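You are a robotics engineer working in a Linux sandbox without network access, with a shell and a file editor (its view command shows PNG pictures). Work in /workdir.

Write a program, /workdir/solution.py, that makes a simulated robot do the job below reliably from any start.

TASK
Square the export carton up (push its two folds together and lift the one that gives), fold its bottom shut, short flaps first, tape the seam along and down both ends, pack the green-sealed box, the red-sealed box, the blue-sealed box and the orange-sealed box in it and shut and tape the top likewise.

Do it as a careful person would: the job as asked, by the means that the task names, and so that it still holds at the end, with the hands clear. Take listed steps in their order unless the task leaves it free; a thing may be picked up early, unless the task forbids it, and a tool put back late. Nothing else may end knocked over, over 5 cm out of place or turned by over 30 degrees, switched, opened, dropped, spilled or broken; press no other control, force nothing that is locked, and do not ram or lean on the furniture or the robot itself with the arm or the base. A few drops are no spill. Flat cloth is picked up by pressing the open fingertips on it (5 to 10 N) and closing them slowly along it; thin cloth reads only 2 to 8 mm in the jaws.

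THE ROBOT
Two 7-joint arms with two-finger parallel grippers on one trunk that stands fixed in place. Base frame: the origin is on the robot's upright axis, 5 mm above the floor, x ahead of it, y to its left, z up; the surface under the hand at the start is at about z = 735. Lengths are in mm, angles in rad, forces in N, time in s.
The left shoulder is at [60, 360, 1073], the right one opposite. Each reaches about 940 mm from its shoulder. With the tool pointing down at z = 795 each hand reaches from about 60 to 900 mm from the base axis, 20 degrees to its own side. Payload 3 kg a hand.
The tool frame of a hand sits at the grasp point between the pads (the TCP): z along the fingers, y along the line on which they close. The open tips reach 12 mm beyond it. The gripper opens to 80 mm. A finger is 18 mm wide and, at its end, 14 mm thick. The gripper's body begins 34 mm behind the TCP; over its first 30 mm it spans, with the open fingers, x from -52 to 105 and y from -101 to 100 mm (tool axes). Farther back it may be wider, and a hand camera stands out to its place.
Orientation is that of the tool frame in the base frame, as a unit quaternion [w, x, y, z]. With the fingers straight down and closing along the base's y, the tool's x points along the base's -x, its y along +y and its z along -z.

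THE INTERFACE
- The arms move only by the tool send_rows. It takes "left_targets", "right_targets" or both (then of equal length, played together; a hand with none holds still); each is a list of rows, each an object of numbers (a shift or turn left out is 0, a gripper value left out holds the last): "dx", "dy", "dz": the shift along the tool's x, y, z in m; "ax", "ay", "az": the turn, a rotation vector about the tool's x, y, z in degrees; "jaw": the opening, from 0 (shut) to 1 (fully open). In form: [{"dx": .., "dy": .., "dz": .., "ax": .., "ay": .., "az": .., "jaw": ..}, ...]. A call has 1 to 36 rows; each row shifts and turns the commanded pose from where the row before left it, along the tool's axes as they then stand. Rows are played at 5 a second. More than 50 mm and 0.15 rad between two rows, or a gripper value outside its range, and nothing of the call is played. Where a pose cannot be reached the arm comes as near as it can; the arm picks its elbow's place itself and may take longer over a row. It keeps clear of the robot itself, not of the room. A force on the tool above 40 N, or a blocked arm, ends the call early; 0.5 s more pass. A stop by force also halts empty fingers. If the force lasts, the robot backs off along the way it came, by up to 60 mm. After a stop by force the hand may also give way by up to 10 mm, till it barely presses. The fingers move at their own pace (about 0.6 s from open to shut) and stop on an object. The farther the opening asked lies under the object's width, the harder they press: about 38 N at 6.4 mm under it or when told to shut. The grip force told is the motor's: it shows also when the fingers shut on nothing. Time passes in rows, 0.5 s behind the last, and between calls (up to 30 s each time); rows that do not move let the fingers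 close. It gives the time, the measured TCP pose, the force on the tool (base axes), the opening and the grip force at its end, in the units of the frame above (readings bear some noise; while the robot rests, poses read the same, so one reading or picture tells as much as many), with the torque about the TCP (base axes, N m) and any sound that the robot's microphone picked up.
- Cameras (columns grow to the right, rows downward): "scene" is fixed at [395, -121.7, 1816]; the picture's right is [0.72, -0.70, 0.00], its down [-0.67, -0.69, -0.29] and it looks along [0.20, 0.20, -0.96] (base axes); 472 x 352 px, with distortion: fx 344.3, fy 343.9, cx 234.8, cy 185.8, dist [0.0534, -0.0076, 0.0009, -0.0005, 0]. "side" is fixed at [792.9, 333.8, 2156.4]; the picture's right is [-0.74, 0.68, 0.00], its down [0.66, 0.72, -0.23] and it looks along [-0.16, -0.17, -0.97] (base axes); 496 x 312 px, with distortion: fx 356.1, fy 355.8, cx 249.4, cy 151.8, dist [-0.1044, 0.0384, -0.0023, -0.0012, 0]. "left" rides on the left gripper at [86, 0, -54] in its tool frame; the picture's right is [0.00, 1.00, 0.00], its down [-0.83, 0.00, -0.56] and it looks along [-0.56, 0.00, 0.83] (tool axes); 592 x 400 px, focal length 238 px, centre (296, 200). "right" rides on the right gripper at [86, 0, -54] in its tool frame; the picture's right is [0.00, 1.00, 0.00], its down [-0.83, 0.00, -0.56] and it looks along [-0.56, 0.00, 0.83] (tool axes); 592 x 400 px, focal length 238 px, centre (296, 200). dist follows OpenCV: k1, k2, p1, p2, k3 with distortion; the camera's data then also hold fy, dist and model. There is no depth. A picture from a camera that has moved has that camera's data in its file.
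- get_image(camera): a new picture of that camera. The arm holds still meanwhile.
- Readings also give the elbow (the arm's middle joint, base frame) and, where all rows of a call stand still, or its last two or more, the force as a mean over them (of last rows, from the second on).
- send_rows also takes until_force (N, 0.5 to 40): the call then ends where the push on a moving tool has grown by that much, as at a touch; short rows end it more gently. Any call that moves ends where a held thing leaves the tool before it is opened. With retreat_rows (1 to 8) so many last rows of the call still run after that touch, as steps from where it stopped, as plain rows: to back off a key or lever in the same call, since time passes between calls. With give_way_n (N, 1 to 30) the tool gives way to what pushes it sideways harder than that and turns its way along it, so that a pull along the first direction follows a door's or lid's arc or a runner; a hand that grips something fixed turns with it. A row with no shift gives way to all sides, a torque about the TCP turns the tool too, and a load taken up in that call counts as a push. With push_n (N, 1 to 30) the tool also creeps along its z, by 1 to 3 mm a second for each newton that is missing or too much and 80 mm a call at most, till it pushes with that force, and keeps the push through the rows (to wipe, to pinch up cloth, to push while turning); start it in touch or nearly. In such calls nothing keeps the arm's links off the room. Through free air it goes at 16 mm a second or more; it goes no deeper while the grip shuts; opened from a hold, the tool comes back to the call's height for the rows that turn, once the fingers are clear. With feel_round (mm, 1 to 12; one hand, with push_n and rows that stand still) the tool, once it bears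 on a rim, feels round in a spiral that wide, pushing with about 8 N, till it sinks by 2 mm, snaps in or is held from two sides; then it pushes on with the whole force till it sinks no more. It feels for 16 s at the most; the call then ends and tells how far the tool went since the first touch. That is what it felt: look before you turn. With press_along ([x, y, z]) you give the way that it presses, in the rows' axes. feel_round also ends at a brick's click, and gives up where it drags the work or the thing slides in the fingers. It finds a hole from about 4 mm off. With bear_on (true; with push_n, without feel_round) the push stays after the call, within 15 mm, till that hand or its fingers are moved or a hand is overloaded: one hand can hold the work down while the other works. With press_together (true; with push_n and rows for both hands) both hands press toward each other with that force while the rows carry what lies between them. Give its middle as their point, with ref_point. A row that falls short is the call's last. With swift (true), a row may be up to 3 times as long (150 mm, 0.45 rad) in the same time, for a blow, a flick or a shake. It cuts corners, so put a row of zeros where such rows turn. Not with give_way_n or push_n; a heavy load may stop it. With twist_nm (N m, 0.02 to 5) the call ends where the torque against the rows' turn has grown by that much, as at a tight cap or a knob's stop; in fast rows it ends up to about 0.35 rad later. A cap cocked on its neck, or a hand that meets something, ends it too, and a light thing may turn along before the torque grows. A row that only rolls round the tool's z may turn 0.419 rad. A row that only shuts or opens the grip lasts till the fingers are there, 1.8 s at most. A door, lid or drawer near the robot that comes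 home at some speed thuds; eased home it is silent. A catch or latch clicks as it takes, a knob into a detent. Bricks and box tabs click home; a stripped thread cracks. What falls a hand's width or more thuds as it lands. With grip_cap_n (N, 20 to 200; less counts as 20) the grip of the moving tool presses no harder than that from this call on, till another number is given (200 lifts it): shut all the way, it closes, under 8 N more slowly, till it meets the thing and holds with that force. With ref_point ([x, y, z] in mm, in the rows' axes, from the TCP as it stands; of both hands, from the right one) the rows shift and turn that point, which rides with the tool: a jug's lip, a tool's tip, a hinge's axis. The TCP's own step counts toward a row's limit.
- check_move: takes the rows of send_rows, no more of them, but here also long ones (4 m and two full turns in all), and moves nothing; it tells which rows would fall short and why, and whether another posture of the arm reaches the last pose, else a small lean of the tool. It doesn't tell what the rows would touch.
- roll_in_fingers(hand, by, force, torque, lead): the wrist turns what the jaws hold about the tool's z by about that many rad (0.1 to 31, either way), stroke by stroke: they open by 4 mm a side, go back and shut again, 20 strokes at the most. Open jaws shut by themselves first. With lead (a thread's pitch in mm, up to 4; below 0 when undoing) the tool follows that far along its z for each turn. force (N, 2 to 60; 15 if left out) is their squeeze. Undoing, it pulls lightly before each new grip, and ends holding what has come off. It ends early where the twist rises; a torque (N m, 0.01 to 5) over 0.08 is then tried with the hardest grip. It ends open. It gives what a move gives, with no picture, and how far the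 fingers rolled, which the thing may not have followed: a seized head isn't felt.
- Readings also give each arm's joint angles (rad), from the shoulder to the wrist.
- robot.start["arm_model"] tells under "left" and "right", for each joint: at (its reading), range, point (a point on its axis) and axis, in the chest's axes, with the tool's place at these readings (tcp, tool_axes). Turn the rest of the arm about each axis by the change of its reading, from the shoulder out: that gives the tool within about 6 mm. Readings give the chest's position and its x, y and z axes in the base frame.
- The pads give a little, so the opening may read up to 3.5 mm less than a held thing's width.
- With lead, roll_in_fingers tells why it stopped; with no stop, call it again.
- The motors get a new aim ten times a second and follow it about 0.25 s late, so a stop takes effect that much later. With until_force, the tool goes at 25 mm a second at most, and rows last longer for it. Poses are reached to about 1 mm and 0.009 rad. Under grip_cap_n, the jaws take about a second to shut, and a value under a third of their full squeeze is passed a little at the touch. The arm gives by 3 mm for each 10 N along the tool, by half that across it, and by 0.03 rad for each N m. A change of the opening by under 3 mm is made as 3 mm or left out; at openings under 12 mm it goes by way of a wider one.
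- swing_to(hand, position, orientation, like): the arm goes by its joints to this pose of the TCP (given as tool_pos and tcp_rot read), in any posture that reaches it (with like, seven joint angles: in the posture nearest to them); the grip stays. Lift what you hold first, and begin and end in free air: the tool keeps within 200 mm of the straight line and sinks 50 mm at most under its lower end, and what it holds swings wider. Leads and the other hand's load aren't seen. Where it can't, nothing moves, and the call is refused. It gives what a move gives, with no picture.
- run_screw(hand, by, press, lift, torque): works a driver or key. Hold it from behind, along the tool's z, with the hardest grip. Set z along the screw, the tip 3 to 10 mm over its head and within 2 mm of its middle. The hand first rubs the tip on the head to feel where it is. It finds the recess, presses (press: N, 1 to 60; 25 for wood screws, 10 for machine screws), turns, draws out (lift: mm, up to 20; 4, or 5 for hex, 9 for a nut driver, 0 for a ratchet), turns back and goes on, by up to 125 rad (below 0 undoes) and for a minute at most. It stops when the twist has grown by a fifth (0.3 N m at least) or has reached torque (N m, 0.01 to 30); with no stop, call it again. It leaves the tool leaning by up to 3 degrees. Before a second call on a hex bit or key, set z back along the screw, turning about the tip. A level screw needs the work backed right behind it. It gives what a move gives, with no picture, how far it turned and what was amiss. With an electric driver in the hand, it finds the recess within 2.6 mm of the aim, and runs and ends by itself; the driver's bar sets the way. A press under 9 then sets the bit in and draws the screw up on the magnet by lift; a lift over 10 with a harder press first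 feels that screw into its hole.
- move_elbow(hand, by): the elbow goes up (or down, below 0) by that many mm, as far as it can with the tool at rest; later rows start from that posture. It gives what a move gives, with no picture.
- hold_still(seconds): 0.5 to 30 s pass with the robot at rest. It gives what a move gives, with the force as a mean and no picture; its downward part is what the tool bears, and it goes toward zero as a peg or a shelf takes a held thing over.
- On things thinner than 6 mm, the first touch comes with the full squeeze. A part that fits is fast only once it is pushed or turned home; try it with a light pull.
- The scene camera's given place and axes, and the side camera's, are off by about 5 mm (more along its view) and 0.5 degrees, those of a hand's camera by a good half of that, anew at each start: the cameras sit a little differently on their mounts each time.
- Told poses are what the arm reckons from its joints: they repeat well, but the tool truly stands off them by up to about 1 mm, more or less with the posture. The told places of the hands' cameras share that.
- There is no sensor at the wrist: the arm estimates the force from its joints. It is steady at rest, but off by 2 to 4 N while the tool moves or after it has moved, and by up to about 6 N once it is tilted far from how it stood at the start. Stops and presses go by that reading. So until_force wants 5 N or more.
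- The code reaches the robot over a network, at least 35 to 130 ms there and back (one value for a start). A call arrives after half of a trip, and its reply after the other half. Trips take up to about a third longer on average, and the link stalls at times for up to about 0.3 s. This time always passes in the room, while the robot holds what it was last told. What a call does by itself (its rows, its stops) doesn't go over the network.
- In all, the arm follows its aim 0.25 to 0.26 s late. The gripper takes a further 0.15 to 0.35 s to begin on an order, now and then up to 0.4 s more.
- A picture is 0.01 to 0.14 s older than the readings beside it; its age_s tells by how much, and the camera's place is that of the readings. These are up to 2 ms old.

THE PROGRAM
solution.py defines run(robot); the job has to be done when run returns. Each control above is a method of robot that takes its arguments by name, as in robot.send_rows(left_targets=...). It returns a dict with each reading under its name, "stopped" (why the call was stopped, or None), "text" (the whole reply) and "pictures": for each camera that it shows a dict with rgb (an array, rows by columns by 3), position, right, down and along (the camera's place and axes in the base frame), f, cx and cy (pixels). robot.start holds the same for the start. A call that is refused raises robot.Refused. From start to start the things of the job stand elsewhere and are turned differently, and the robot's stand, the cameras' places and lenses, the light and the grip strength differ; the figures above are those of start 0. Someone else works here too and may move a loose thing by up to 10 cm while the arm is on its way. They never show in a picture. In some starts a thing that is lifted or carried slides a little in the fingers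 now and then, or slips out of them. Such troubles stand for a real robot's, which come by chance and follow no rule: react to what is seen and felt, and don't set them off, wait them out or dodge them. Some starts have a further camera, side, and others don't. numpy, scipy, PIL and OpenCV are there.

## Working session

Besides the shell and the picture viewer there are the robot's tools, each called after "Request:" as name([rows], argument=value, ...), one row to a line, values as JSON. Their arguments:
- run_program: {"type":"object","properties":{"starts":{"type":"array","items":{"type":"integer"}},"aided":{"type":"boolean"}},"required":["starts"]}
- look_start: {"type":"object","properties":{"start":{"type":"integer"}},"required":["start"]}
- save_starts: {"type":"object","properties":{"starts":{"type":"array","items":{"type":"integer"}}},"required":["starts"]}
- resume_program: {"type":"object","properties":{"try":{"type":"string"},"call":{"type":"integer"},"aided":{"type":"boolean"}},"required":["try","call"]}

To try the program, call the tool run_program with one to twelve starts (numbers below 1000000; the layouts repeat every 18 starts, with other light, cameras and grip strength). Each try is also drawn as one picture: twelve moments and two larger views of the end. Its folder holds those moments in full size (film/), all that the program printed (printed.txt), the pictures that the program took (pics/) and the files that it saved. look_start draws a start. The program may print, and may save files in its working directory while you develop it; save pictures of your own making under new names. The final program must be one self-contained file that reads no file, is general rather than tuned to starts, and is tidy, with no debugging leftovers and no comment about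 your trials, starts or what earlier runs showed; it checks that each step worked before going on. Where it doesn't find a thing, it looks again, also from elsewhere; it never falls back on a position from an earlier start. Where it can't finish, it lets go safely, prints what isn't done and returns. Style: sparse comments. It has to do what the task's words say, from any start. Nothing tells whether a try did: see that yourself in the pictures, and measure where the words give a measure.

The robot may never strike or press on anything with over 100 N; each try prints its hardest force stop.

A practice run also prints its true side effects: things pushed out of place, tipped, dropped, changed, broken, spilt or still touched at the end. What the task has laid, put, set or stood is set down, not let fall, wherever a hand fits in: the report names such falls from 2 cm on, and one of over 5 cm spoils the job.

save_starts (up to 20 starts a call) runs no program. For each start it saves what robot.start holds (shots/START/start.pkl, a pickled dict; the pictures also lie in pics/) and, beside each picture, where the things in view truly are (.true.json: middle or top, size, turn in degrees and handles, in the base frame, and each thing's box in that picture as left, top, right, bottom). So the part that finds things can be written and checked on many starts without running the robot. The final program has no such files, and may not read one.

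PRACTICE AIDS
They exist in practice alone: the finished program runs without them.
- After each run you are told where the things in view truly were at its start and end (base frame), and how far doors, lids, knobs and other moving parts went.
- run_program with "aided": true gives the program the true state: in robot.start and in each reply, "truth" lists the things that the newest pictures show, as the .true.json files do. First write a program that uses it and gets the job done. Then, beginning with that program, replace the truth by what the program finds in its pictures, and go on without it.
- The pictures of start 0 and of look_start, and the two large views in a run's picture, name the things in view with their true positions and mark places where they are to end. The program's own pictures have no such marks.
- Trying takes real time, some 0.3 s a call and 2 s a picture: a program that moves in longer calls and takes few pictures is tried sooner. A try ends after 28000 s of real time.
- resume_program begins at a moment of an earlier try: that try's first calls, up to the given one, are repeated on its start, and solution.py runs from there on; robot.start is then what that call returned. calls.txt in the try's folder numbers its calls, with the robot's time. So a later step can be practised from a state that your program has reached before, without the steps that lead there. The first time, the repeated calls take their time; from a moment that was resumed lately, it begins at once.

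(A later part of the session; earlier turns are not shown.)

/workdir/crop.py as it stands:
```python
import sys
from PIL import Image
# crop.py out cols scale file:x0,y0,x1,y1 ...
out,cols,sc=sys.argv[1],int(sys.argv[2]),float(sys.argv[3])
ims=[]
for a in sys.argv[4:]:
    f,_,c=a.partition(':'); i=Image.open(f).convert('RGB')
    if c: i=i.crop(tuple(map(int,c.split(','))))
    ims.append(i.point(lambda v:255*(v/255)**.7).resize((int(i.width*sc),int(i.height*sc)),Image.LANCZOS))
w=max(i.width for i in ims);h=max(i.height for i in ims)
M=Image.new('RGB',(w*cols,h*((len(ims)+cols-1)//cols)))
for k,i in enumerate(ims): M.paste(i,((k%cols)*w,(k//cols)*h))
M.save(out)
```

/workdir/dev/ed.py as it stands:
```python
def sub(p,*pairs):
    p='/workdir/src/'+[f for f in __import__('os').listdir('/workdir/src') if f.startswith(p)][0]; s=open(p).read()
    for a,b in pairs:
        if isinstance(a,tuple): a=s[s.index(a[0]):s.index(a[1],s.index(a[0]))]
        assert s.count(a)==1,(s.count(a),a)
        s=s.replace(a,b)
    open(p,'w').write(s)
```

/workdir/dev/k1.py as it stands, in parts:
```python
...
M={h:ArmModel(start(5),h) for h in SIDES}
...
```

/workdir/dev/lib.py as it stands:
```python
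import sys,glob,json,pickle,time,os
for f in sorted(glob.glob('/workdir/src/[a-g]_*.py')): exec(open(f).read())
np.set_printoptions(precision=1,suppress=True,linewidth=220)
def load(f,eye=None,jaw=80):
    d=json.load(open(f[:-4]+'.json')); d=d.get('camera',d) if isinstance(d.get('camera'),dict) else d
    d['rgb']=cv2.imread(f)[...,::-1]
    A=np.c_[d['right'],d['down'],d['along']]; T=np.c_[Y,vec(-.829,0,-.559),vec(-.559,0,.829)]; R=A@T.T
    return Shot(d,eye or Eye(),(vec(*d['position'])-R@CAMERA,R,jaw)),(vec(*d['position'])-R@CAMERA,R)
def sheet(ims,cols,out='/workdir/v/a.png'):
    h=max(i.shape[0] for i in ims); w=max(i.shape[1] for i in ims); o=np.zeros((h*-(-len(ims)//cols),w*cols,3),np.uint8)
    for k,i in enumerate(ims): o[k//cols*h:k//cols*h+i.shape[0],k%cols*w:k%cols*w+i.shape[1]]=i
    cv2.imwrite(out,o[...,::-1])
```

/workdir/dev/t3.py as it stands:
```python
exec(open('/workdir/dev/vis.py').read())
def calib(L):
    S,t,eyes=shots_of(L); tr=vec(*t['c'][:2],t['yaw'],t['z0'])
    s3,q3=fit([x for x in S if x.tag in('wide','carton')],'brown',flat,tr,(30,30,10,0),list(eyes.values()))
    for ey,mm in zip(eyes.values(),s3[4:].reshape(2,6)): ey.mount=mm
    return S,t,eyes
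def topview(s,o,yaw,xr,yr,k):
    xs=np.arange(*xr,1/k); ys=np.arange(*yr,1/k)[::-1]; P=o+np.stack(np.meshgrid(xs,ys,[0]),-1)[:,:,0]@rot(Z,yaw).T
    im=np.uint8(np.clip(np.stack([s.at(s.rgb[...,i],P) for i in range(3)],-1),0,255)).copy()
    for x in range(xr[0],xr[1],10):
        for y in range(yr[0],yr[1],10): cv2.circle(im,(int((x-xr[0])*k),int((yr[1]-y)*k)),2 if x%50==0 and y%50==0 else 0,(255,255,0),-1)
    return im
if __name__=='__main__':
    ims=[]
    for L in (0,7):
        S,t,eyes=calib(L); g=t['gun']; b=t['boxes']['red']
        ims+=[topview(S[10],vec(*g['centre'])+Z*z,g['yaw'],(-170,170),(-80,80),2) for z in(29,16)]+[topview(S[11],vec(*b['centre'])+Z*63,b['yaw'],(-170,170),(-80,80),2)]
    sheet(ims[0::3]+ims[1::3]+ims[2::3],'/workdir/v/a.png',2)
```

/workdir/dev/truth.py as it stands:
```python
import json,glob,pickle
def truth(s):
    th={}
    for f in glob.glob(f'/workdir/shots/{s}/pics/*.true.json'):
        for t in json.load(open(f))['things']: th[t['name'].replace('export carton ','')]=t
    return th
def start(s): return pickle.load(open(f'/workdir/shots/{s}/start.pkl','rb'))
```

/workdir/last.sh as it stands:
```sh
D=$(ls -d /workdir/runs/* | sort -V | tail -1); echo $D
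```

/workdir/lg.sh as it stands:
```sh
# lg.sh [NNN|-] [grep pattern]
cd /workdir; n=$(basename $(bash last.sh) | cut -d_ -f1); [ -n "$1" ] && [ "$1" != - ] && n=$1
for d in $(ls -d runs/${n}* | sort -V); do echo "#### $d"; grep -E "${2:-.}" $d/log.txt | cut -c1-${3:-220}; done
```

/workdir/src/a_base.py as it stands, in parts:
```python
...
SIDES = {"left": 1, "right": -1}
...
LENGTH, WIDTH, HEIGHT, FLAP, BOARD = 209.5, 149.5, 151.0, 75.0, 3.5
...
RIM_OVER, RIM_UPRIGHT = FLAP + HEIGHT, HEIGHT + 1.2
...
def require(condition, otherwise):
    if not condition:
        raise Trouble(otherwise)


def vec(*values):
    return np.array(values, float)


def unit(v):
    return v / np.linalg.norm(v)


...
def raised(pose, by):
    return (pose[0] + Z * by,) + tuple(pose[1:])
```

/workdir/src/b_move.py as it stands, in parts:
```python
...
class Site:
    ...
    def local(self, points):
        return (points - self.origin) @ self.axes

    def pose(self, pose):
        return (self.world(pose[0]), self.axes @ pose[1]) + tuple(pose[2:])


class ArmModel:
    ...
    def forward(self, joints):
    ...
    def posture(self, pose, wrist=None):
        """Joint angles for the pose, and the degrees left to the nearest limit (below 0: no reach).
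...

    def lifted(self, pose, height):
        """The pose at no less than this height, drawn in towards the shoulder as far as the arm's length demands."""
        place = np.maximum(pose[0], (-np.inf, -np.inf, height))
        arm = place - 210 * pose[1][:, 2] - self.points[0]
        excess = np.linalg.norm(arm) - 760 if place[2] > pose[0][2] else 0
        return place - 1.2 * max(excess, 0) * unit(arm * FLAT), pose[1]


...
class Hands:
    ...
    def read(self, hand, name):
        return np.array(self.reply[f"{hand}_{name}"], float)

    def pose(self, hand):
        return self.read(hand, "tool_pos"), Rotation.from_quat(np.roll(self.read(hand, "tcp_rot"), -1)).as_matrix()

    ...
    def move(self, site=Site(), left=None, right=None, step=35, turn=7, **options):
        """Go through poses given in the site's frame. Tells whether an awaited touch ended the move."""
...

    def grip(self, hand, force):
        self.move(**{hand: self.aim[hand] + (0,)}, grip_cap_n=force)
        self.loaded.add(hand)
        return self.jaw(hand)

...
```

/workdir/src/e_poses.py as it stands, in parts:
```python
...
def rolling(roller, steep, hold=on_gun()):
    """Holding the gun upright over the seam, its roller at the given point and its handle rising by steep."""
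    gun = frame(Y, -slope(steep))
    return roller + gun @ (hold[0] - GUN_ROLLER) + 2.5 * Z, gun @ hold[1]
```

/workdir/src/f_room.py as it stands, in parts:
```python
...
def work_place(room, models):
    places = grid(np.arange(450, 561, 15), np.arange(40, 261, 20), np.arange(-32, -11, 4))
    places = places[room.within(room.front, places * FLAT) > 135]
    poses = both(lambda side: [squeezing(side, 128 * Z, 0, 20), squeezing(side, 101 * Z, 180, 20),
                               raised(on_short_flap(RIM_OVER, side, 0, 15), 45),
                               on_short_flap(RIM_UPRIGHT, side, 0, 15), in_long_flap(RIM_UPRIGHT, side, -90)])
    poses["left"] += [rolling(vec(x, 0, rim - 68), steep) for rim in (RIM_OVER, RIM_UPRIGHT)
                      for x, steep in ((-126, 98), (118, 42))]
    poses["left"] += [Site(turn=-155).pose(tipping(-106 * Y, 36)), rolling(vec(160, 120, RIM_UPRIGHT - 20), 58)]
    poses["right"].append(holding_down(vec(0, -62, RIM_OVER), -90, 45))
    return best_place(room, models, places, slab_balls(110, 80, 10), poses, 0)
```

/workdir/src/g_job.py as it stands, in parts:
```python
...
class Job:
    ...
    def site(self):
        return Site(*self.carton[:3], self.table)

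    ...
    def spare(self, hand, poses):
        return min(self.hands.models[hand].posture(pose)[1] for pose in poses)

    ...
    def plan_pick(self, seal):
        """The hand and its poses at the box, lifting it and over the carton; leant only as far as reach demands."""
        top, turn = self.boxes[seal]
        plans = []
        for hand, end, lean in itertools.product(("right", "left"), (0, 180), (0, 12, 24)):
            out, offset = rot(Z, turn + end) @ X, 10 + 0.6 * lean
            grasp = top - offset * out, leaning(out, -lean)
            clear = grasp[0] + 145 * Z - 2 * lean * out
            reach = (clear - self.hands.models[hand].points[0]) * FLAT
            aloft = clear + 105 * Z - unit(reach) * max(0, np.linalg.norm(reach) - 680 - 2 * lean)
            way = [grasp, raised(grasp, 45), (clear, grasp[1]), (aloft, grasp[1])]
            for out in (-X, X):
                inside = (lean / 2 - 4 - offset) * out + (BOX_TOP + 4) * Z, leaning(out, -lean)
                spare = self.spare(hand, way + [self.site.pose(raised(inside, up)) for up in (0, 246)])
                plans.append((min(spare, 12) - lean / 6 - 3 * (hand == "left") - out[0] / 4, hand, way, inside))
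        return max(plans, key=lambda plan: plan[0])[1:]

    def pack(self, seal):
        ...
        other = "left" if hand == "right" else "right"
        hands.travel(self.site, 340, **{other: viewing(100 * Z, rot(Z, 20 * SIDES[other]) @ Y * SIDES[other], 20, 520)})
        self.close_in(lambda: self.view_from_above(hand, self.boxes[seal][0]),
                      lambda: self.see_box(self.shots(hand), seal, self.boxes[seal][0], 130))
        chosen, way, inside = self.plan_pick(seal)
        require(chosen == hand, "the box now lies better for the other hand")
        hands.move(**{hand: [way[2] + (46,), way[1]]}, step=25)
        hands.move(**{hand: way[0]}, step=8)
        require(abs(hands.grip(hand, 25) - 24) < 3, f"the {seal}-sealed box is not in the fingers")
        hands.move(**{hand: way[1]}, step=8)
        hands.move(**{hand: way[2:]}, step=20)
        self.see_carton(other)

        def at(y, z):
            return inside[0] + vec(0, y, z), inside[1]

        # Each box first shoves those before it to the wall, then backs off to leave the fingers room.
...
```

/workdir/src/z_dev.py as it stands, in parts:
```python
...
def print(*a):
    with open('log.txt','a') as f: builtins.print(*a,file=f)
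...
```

Request:
resume_program(try="073_start6", call=289)

```text
start 6: the program ran to its end; ended at 640 s after 29 calls; force stops 0; side effects: none; picture: runs/083_start6/film.png
truly, at the start (base frame, mm): green-sealed box middle [840.0, 66.0, 811.0], turned 176.0 degrees; export carton inside top [631.0, 143.0, 822.0], turned 177.0 degrees; red-sealed box middle [834.0, 9.0, 811.0], turned 176.0 degrees; blue-sealed box middle [831.0, -49.0, 811.0], turned 176.0 degrees; orange-sealed box middle [825.0, -107.0, 811.0], turned 176.0 degrees; export carton left bottom flap middle [663.0, 182.0, 752.0], turned to 0.0 degrees (shut 90.0, open 0.0); export carton front bottom flap middle [633.0, 187.0, 745.0], turned to 0.0 degrees (shut 90.0, open 0.0); export carton back bottom flap middle [484.0, 196.0, 754.0], turned to 0.0 degrees (shut 90.0, open 0.0); export carton left wall middle [657.0, 72.0, 752.0], turned to 2.0 degrees (shut 90.0, open 0.0); export carton back top flap middle [471.0, -31.0, 754.0], turned to 0.0 degrees (shut 90.0, open 0.0); export carton front top flap middle [620.0, -40.0, 745.0], turned to 0.0 degrees (shut 90.0, open 0.0); export carton left top flap middle [651.0, -38.0, 752.0], turned to 0.0 degrees (shut 90.0, open 0.0); export carton back wall middle [477.0, 82.0, 754.0], turned to 178.0 degrees (shut 90.0, open 0.0); export carton right top flap middle [441.0, -26.0, 748.0], turned to -0.0 degrees (shut 90.0, open 0.0); red tape gun middle [819.0, 391.0, 772.0], turned -1.0 degrees; export carton right wall middle [447.0, 84.0, 748.0], turned to 2.0 degrees (shut 90.0, open 0.0)
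truly, at the end (base frame, mm): export carton middle [514.0, -6.0, 821.0], turned 171.0 degrees; green-sealed box middle [839.0, 67.0, 811.0], turned 176.0 degrees; export carton inside top [526.0, 70.0, 751.0], turned 171.0 degrees; red-sealed box middle [834.0, 9.0, 811.0], turned 176.0 degrees; blue-sealed box middle [831.0, -49.0, 811.0], turned 176.0 degrees; orange-sealed box middle [825.0, -107.0, 811.0], turned 176.0 degrees; ribbed foam stand middle [834.0, -21.0, 760.0], turned 176.0 degrees; export carton left wall middle [631.0, 53.0, 821.0], turned to 89.2 degrees (shut 90.0, open 0.0); export carton left top flap middle [630.0, 53.0, 931.0], turned to 1.3 degrees (shut 90.0, open 0.0); carton leaflet middle [1055.0, 58.0, 876.0], turned -96.0 degrees; export carton left bottom flap middle [593.0, 58.0, 749.0], turned to 89.9 degrees (shut 90.0, open 0.0); export carton back wall middle [537.0, 146.0, 821.0], turned to 90.8 degrees (shut 90.0, open 0.0); export carton back top flap middle [542.0, 175.0, 920.0], turned to -51.1 degrees (shut 90.0, open 0.0); export carton front top flap middle [509.0, -35.0, 920.0], turned to -51.0 degrees (shut 90.0, open 0.0); export carton back bottom flap middle [531.0, 108.0, 745.0], turned to 90.2 degrees (shut 90.0, open 0.0); export carton front bottom flap middle [520.0, 32.0, 745.0], turned to 90.2 degrees (shut 90.0, open 0.0)
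truly, parts that move: export carton left bottom flap turns from 90 (shut) to 0 (open) degrees: 0 at the start, 0 to 139.8 on the way, 89.9 at the end; export carton front bottom flap turns from 90 (shut) to 0 (open) degrees: 0 at the start, -91.2 to 90.3 on the way, 90.2 at the end; export carton back bottom flap turns from 90 (shut) to 0 (open) degrees: 0 at the start, -91.3 to 90.3 on the way, 90.2 at the end; export carton left wall turns from 90 (shut) to 0 (open) degrees: 2 at the start, 2 to 135 on the way, 89.2 at the end; export carton back top flap turns from 90 (shut) to 0 (open) degrees: 0 at the start, -91.5 to 1.6 on the way, -51.1 at the end; export carton front top flap turns from 90 (shut) to 0 (open) degrees: 0 at the start, -91.4 to 4.2 on the way, -51 at the end; export carton left top flap turns from 90 (shut) to 0 (open) degrees: 0 at the start, 0 to 1.4 on the way, 1.3 at the end; export carton back wall turns from 90 (shut) to 0 (open) degrees: 178 at the start, 45 to 178 on the way, 90.8 at the end
```

```bash
cd /workdir && bash lg.sh - '^#|off|rror|Trouble|File' 200; grep -E "^(30[789]|32[78]|346) " runs/073_start6/q.txt | sed 's/\[[^]]*\]\[[^]]*\]\[[^]]*\] \[/[/'; ls runs/073_start6/film
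```

```text
#### runs/083_start6
# 25 20 (25.0, 0.6) 25.0 0.7  False
# 24 20 (24.6, 7.4) 25.0 3.4  False
# 23 20 (24.6, 4.7) 24.6 5.7  False
# 22 20 (24.6, 10.5) 24.6 10.1  False
# 21 20 (24.3, 12.7) 24.3 13.3  False
# 19 20 (24.3, 16.2) 24.3 16.1  False
# 0 20 (24.0, 17.6) 24.0 18.3  False
# 0 20 (24.0, 18.4) 24.0 17.8  False
# 0 23 (23.7, 20.2) 23.4 20.0  False
307 send_rows pack 632.6 [19 56 15 63 -34 46 -130][342 -241 1186][808 10 917]
308 send_rows pack 634.4 [19 59 14 62 -35 43 -129][348 -238 1166][810 11 880]
309 send_rows pack 636.0 [19 58 14 63 -36 42 -128][348 -239 1170][809 11 881]
327 send_rows pack 677.6 [12 61 19 58 -27 54 -141][361 -266 1159][814 -48 874]
328 send_rows pack 679.2 [12 61 19 58 -27 54 -141][361 -266 1159][815 -49 873]
346 send_rows pack 718.9 [6 54 19 71 -27 48 -143][356 -300 1198][808 -106 873]
00_0s.png
01_41s.png
02_65s.png
03_113s.png
04_146s.png
05_219s.png
06_274s.png
07_415s.png
08_518s.png
09_717s.png
10_857s.png
11_993s.png
```

```bash
cd /workdir && python3 - <<'E'
__name__='x'
exec(open('/workdir/dev/k1.py').read())
for q in([19,59,14,62,-35,43,-129],[19,56,15,63,-34,46,-130],[12,61,19,58,-27,54,-141]):
    t,R,P,A=M['right'].forward(np.radians(q)); print(t,R[:,2]*100,P[3:].tolist().__repr__()[:0],*P[2:])
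E
python3 crop.py v/a.png 1 1.6 runs/073_start6/film/09_717s.png
```

```text
[812.   7. 881.] [ 41.  -3. -91.]  [ 316. -272. 1236.] [ 348. -240. 1167.] [ 672.  -51. 1048.] [ 672.  -51. 1048.] [771.  10. 973.]
[805.  12. 910.] [ 39.  -3. -92.]  [ 308. -275. 1250.] [ 343. -240. 1184.] [ 667.  -45. 1078.] [ 667.  -45. 1078.] [ 766.   15. 1002.]
[817. -56. 869.] [ 21.  -2. -98.]  [ 330. -303. 1226.] [ 362. -268. 1158.] [ 703. -102. 1057.] [ 703. -102. 1057.] [796. -54. 967.]
```

View /workdir/v/a.png

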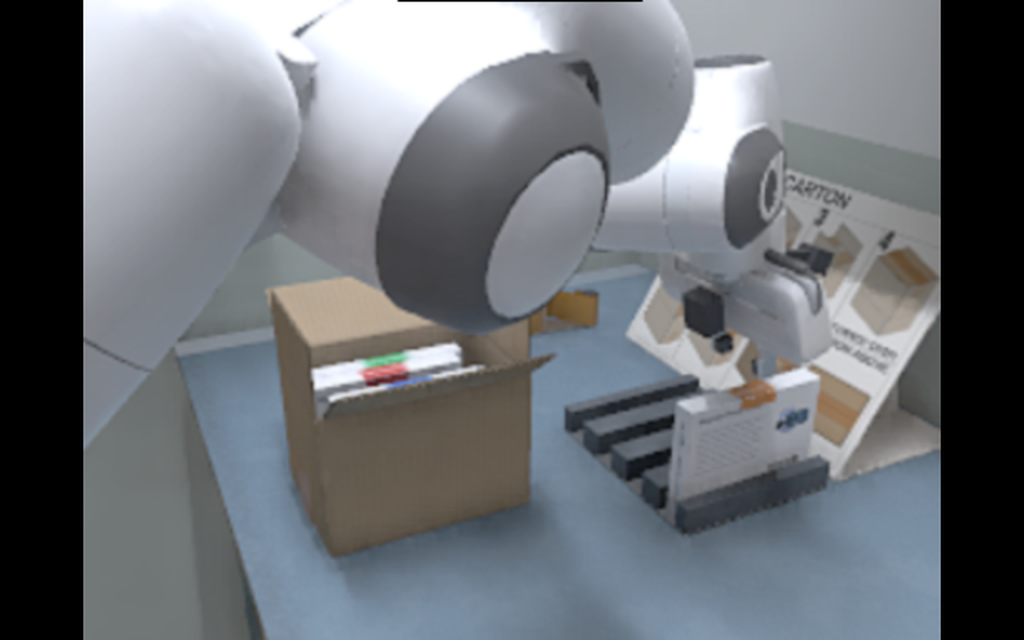

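```bash
cd /workdir && cat dev/t6.py; python3 - <<'E'
__name__='x'
exec(open('/workdir/dev/k1.py').read())
for h in SIDES:
  for q in([0,30,0,90,0,60,0],[19,59,14,62,-35,43,-129]):
    t,R,P,A=M[h].forward(np.radians(q)); print(h,A[4]*100,A[5]*100)
E
```

```text
__name__='x'; exec(open('/workdir/dev/t3.py').read())
from truth import start
for f in('b_move','e_poses','f_room'): exec(open(f'/workdir/src/{f}.py').read())
import lay2
np.set_printoptions(precision=0)
M={h:ArmModel(start(5),h) for h in SIDES}
_bp=best_place
def best_place(room,models,places,balls,poses,worth):
    t0=time.time(); b=_bp(room,models,places,balls,poses,worth); s=Site(*b,room.table)
    sp=[(round(models[h].posture(s.pose(p))[1]),h[0],i) for h in SIDES for i,p in enumerate(poses[h])]
    cl=[(round(room.clearance(hand_balls([p]),b[None])[0]),h[0],i) for h in SIDES for i,p in enumerate(poses[h])]+[(round(room.clearance(balls,b[None])[0]),'c',0)]
    print(' |',b,*min(cl),'q',*min(sp),f'{time.time()-t0:.0f}s',end=''); return b
ims=[]
for L in range(18):
    S,t,eyes=calib(L); z0=t['z0']; tr=vec(*t['c'][:2],t['yaw'],z0); g=t['gun'] or dict(centre=[790,560],yaw=10)
    room=Room(S[:2]+S[5:7]+S[8:],z0,flat(tr),Site(*g['centre'][:2],g['yaw'],z0),Site(*t['stand']['centre'][:2],t['stand']['yaw'],z0))
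    print(L,end=''); o=opening_place(room,M,tr[:3]); w=work_place(room,M); q=squaring_place(room,M,w); print()
    im=lay2.tile(L)[0]
    lay2.rbox(im,o,(359,301),o[2],(255,255,0)); lay2.rbox(im,w,(216,156),w[2],(255,0,0)); lay2.rbox(im,q,(330,301),q[2],(0,255,255))
    for i,j in zip(*np.nonzero(room.others==0)): cv2.circle(im,lay2.P((150+10*i,-600+10*j)),0,(255,0,0))
    for n,d in(room.front,room.wall): cv2.line(im,lay2.P(n*d+np.cross(Z,n)*1500),lay2.P(n*d-np.cross(Z,n)*1500),(0,0,0))
    ims.append(im)
sheet(ims,'/workdir/v/a.png',4)
left [-87.  -0.  50.] [ -0. 100.   0.]
left [-73.  48.  49.] [66. 68. 32.]
right [ 87.  -0. -50.] [  0. 100.   0.]
right [ 73.  48. -49.] [-66.  68. -31.]
```

```bash
cd /workdir && python3 - <<'E'
exec(open('/workdir/dev/ed.py').read())
sub('b',('    def lifted(self','''    def forearm(self, pose):
        """Points about 45 mm under the skin of the forearm, which bulges towards the robot's middle."""
        _, _, points, axes = self.forward(self.posture(pose)[0])
        back, bulge = unit(points[3] - points[5]), -np.sign(self.points[0, 1]) * axes[5]
        return points[5] + np.array([(0, 0), (0, 80), (100, 70), (220, 0)]) @ (back, bulge)

    def lifted(self'''),
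('''    def grip(self, hand, force):
        self.move(**{hand: self.aim[hand] + (0,)}, grip_cap_n=force)''','''    def grip(self, hand, force, jaw=0):
        self.move(**{hand: self.aim[hand] + (jaw,)}, grip_cap_n=force)'''))
sub('g',('''            for out in (-X, X):
                inside''','''            forearm = abs(self.site.local(self.hands.models[hand].forearm(grasp)))
            gap = np.linalg.norm(np.maximum(forearm - (LENGTH / 2, WIDTH / 2, RIM_OVER), 0), axis=1).min() - 45
            for out in (-X, X):
                inside'''),
('''                plans.append((min(spare, 12) - lean / 6 - 3 * (hand == "left") - out[0] / 4, hand, way, inside))''',
'''                worth = min(spare, gap / 2 - 4, 12) - lean / 6 - 3 * (hand == "left") - out[0] / 4
                plans.append((worth, hand, way, inside))'''),
('(0, 180), (0, 12, 24))','(0, 180), (0, 8, 16, 24))'),
('''require(abs(hands.grip(hand, 25) - 24) < 3, f"the''','''require(23 < hands.grip(hand, 20, 22) < 28, f"the'''))
sub('f',('''[rolling(vec(x, 0, rim - 68), steep) for rim in (RIM_OVER, RIM_UPRIGHT)
                      for x, steep in ((-126, 98), (118, 42))]''','''[rolling(vec(x, 0, rim - 58), steep) for rim in (RIM_OVER, RIM_UPRIGHT)
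                      for x, steep in ((-128, 95), (122, 40))]'''))
E
sed -i 's/^ims=\[\]/ims=[]; W={}/; s/q=squaring_place(room,M,w); print()/q=squaring_place(room,M,w); W[L]=w; print()/' dev/t6.py; echo "pickle.dump(W,open('/workdir/dev/W.pkl','wb'))" >> dev/t6.py; python3 dev/t6.py
cat > dev/t8.py <<'E'
exec(open('/workdir/dev/lib.py').read()); sys.path.insert(0,'/workdir/dev')
from truth import start
class R: start=start(5)
T=pickle.load(open('/workdir/dev/T.pkl','rb')); W=pickle.load(open('/workdir/dev/W.pkl','rb'))
for L in range(18):
    j=Job(R); j.table=T[L]['z0']+5; j.carton=W[L]+vec(10,0,3); o=[]
    for s,b in T[L]['boxes'].items():
        j.boxes[s]=vec(*b['centre'][:2],j.table+130),b['yaw']; h,way,inside=j.plan_pick(s)
        fa=abs(j.site.local(j.hands.models[h].forearm(way[0]))); gap=np.linalg.norm(np.maximum(fa-(LENGTH/2,WIDTH/2,RIM_OVER),0),axis=1).min()-45
        o.append(f"{h[0]} lean{np.degrees(np.arccos(-way[0][1][2,2])):2.0f} gap{gap:4.0f} sp{j.spare(h,way):3.0f}{j.spare(h,[j.site.pose(raised(inside,u)) for u in(0,246)]):3.0f}")
    print(L,*o,sep=' | ')
E
python3 dev/t8.py
```

```text
0 | [ 600.  180. -119.] 31 c 0 q 29 r 1 0s | [465.  80. -24.] 36 l 1 q 9 l 3 1s | [ 410.  105. -179.] 28 c 0 q 33 l 0 0s
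1 | [ 460.  260. -114.] 57 c 0 q 22 r 1 0s | [450.  40. -28.] 25 c 0 q 11 l 10 2s | [ 410.   75. -183.] 28 c 0 q 36 l 0 0s
2 | [640. 160. -86.] 29 l 0 q 18 r 1 0s | [465. 120. -24.] 9 r 1 q 5 l 3 0s | [ 410.  135. -179.] 44 c 0 q 35 l 0 0s
3 | [ 560.  180. -138.] 40 c 0 q 20 r 1 0s | [465.  60. -24.] 39 l 10 q 11 l 7 2s | [ 410.  120. -179.] 36 c 0 q 34 l 0 0s
4 | [ 600.  100. -138.] 28 c 0 q 16 r 1 0s | [450.  40. -28.] 15 l 1 q 11 l 3 0s | [ 410.   45. -183.] 50 c 0 q 36 l 0 0s
5 | [ 560.  200. -100.] 27 l 0 q 19 r 1 0s | [465.  60. -24.] 36 r 1 q 11 l 3 2s | [ 410.  135. -179.] 43 c 0 q 35 l 0 0s
6 | [ 520.  160. -138.] 31 l 0 q 15 r 1 0s | [510.  60. -12.] 35 l 8 q 11 l 7 1s | [ 455.   45. -167.] 57 l 1 q 27 l 1 0s
7 | [ 580.  100. -138.] 19 c 0 q 15 r 1 0s | [450.  40. -12.] 6 l 1 q 2 l 7 0s | [ 440.   30. -167.] 66 c 0 q 24 l 1 0s
8 | [ 640.  240. -116.] 44 c 0 q 44 r 1 0s | [465.  60. -24.] 55 l 8 q 11 l 7 2s | [ 410.  135. -179.] 33 c 0 q 34 l 0 0s
9 | [ 486.  199. -124.] 78 l 1 q 17 r 1 0s | [465.  60. -24.] 29 l 8 q 11 l 7 2s | [ 410.   60. -179.] 71 c 0 q 31 l 0 0s
10 | [ 620.  160. -125.] 50 c 0 q 37 r 1 0s | [525. 120. -12.] 45 l 1 q 9 l 6 3s | [ 470.   90. -167.] 53 l 1 q 30 l 0 0s
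11 | [480. 280. -87.] 38 l 0 q 22 r 1 0s | [480. 180. -12.] 20 r 1 q 4 l 3 3s | [ 425.  195. -167.] 51 l 1 q 29 l 0 0s
12 | [ 480.  240. -138.] 57 c 0 q 34 r 2 0s | [465.  60. -24.] 29 l 10 q 11 l 7 2s | [ 410.   60. -179.] 70 c 0 q 32 l 0 0s
13 | [ 500.  200. -138.] 17 c 0 q 18 r 1 0s | [495. 180. -16.] 16 r 1 q 5 l 3 3s | [ 425.  165. -171.] 46 c 0 q 31 l 0 0s
14 | [ 600.  140. -138.] 38 l 0 q 20 r 1 1s | [465.  40. -24.] 39 l 1 q 11 l 8 2s | [ 410.   45. -179.] 46 c 0 q 32 l 0 0s
15 | [ 634.  157. -138.] 18 c 0 q 24 l 1 0s | [510. 140. -12.] 19 l 1 q 10 l 7 1s | [ 455.   90. -167.] 37 l 1 q 28 l 0 0s
16 | [ 520.  160. -118.] 35 l 0 q 18 r 1 0s | [450.  40. -28.] 35 l 8 q 10 l 10 1s | [ 410.  105. -183.] 50 c 0 q 37 l 0 0s
17 | [ 620.  140. -125.] 42 c 0 q 27 r 1 1s | [465.  60. -24.] 23 r 1 q 11 l 7 1s | [ 410.   45. -179.] 32 l 1 q 32 l 0 0s
0 | r lean 0 gap 132 sp 12 53 | r lean 0 gap 100 sp 55 53 | r lean 0 gap 104 sp 56 53 | r lean 0 gap 119 sp 45 53
1 | r lean 0 gap  67 sp 23 50 | r lean 0 gap  70 sp 25 50 | r lean 0 gap  83 sp 33 50 | r lean 0 gap 101 sp 39 50
2 | r lean 8 gap 252 sp 12 54 | r lean 0 gap 213 sp 20 50 | r lean 0 gap 179 sp 31 50 | r lean 0 gap 149 sp 42 50
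3 | r lean 0 gap 146 sp 41 54 | r lean 0 gap 110 sp 51 54 | r lean 0 gap  81 sp 62 54 | r lean 0 gap  70 sp 48 54
4 | r lean 0 gap 192 sp 55 50 | r lean 0 gap 148 sp 62 50 | r lean 0 gap 111 sp 57 50 | r lean 0 gap  86 sp 53 50
5 | r lean 0 gap  78 sp 61 54 | r lean 0 gap 106 sp 53 54 | r lean 0 gap 142 sp 44 54 | r lean 0 gap 181 sp 36 54
6 | l lean 8 gap  68 sp 15 55 | r lean16 gap  29 sp 14 47 | r lean 8 gap  65 sp 15 54 | r lean 8 gap  70 sp 31 54
7 | r lean 0 gap 134 sp 32 52 | r lean 0 gap 141 sp 32 52 | r lean 0 gap 160 sp 33 52 | r lean 0 gap 175 sp 29 52
8 | r lean 0 gap  76 sp 43 54 | r lean 0 gap  82 sp 47 54 | r lean 0 gap 105 sp 55 54 | r lean 0 gap 138 sp 62 54
9 | r lean 0 gap 104 sp 26 54 | r lean 0 gap 124 sp 29 54 | r lean 0 gap 151 sp 27 54 | r lean 0 gap 183 sp 25 54
10 | r lean 0 gap  97 sp 34 42 | r lean 0 gap 131 sp 29 42 | r lean 0 gap 174 sp 16 42 | r lean 0 gap 223 sp  4 42
11 | r lean 0 gap 125 sp 60 38 | r lean 0 gap 152 sp 60 38 | r lean 0 gap 179 sp 61 38 | r lean 0 gap 211 sp 58 38
12 | r lean 0 gap 161 sp 28 54 | r lean 0 gap 129 sp 32 54 | r lean 0 gap 103 sp 36 54 | r lean 0 gap  86 sp 30 54
13 | r lean 0 gap 244 sp 28 36 | r lean 0 gap 208 sp 34 36 | r lean 0 gap 174 sp 39 36 | r lean 0 gap 140 sp 45 36
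14 | r lean 0 gap 166 sp 42 54 | r lean 0 gap 129 sp 47 54 | r lean 0 gap  99 sp 50 54 | r lean 0 gap  84 sp 45 54
15 | r lean 0 gap 168 sp 48 42 | r lean 0 gap 209 sp 43 42 | r lean 0 gap 250 sp 41 42 | r lean 0 gap 292 sp 39 42
16 | r lean 0 gap 105 sp 43 50 | r lean 0 gap  84 sp 55 50 | r lean 0 gap  83 sp 54 50 | r lean 0 gap 107 sp 44 50
17 | r lean 0 gap 113 sp 46 54 | r lean 0 gap 145 sp 44 54 | r lean 0 gap 178 sp 43 54 | r lean 0 gap 218 sp 43 54
```

```bash
cd /workdir && for r in 073_start7 073_start3 073_start6 069_start2; do awk '/== 16/,/== 18/' runs/$r/log.txt | sed 's/WALL\[[^]]*\]//' | grep -E "fold_|see_carton" | cut -c1-210 | sed 's/see_carton.*err/err/' | sed -n '3,8p'; echo; done;  awk '/== 17/,/== 18/' runs/073_start7/log.txt | sed 's/WALL\[[^]]*\]//' | cut -c1-150
```

```text
  374 fold_short_flaps l F[0 1 0] w60.0 r F[-1 -1 0] w58.9  stopped in row 31 (left hand): the force on the tool passed its limit at 54 N (the readings are from after the stop)
  375 fold_short_flaps hold_ l F[1 0 0] w60.0 r F[-1 -2 0] w58.9 
  376 fold_short_flaps  l F[-1 -1 -2] w80.2 r F[-1 0 -2] w79.8 
* err [-0.2 -1.   0.2] th88 z77.1 bt-52 ft-51 lt58 rt59
* err [-0.2 -1.   0.3] th88 z77.1 bt-52 ft-51 lt58 rt59
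  387 fold_long_flaps l F[1 -1 -2] w80.2 r F[0 -1 -2] w60.0 

  351 fold_short_flaps l F[4 0 7] w60.1 r F[-7 0 8] w60.5 
  352 fold_short_flaps hold_ l F[1 0 6] w60.1 r F[-4 0 7] w60.5 
  353 fold_short_flaps l F[0 0 0] w80.0 r F[0 0 -1] w80.0 
* err [1.1 1.8 0.1] th89 z77.2 bt-51 ft-51 lt60 rt60
* err [1.2 1.9 0.1] th89 z77.2 bt-51 ft-51 lt60 rt60
  364 fold_long_flaps l F[1 1 0] w80.0 r F[-1 0 -1] w60.5 

  364 fold_short_flaps l F[6 -1 6] w60.2 r F[-4 0 5] w60.2 
  365 fold_short_flaps hold_ l F[2 1 8] w60.2 r F[-3 1 6] w59.8 
  366 fold_short_flaps l F[0 -1 1] w80.0 r F[-1 0 1] w80.0 
* err [0.1 1.6 0. ] th89 z77.6 bt-51 ft-51 lt60 rt60
* err [-0.1  1.4  0.1] th89 z77.6 bt-51 ft-51 lt60 rt60
  377 fold_long_flaps l F[2 1 1] w80.0 r F[0 -2 1] w60.2 

  335 fold_short_flaps l F[0 -2 -1] w60.0 r F[0 2 -1] w59.0 
  336 fold_short_flaps l F[2 -1 5] w60.0 r F[-6 0 4] w59.0 
  337 fold_short_flaps hold_ l F[-7 4 18] w60.0 r F[-3 -1 5] w59.0 
  338 fold_short_flaps l F[0 -2 -1] w79.9 r F[0 1 0] w79.9 
* err [-0.5 -0.   0.1] th89 z77.4 bt-51 ft-51 lt60 rt60

== 17 fold the long top flaps call 381 t 830.8 
  382 stations r F[0 -2 -1] w79.8 
  383 stations l F[1 -1 -2] w80.2 
  384 stations l F[1 -1 -2] w80.2 r F[0 -2 -1] w79.8 
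* see_carton p80 m0.78 [443.1  27.9 -27.8  89.    0. ] [90 90 90 90 -50 61 -50 61] err [-0.2 -1.   0.3] th88 z77.1 bt-52 ft-51 lt58 rt59
  387 fold_long_flaps l F[1 -1 -2] w80.2 r F[0 -1 -2] w60.0 
  388 fold_long_flaps l F[3 3 6] w80.2 
  389 fold_long_flaps r F[-2 -3 4] w60.0 
  390 fold_long_flaps l F[0 -1 -2] w60.0 
  391 fold_long_flaps l F[2 -1 5] w60.0 
  392 fold_long_flaps l F[-2 -2 6] w60.0 r F[-1 1 6] w60.0 
  393 fold_long_flaps hold_ l F[-2 -3 5] w60.0 r F[0 1 5] w60.0 
  394 fold_long_flaps l F[0 -1 -2] w60.0 r F[-1 -2 -1] w60.0 
  395 stations l F[-1 0 -2] w60.0 r F[0 -1 -2] w60.0 
  396 stations l F[0 -2 -1] w60.0 
  397 stations swing r F[-2 0 -2] w60.0 
  398 stations l F[2 -2 -1] w80.2 r F[-2 0 -2] w80.2 
* see_carton p82 m0.61 [442.6  25.8 -27.5  88.4   0. ] [90 90 90 90 47 80 47 80] err [-0.3  0.4  0.2] th89 z77.1 bt48 ft48 lt88 rt88
== 18 tape the top call 400 t 892.0 
```

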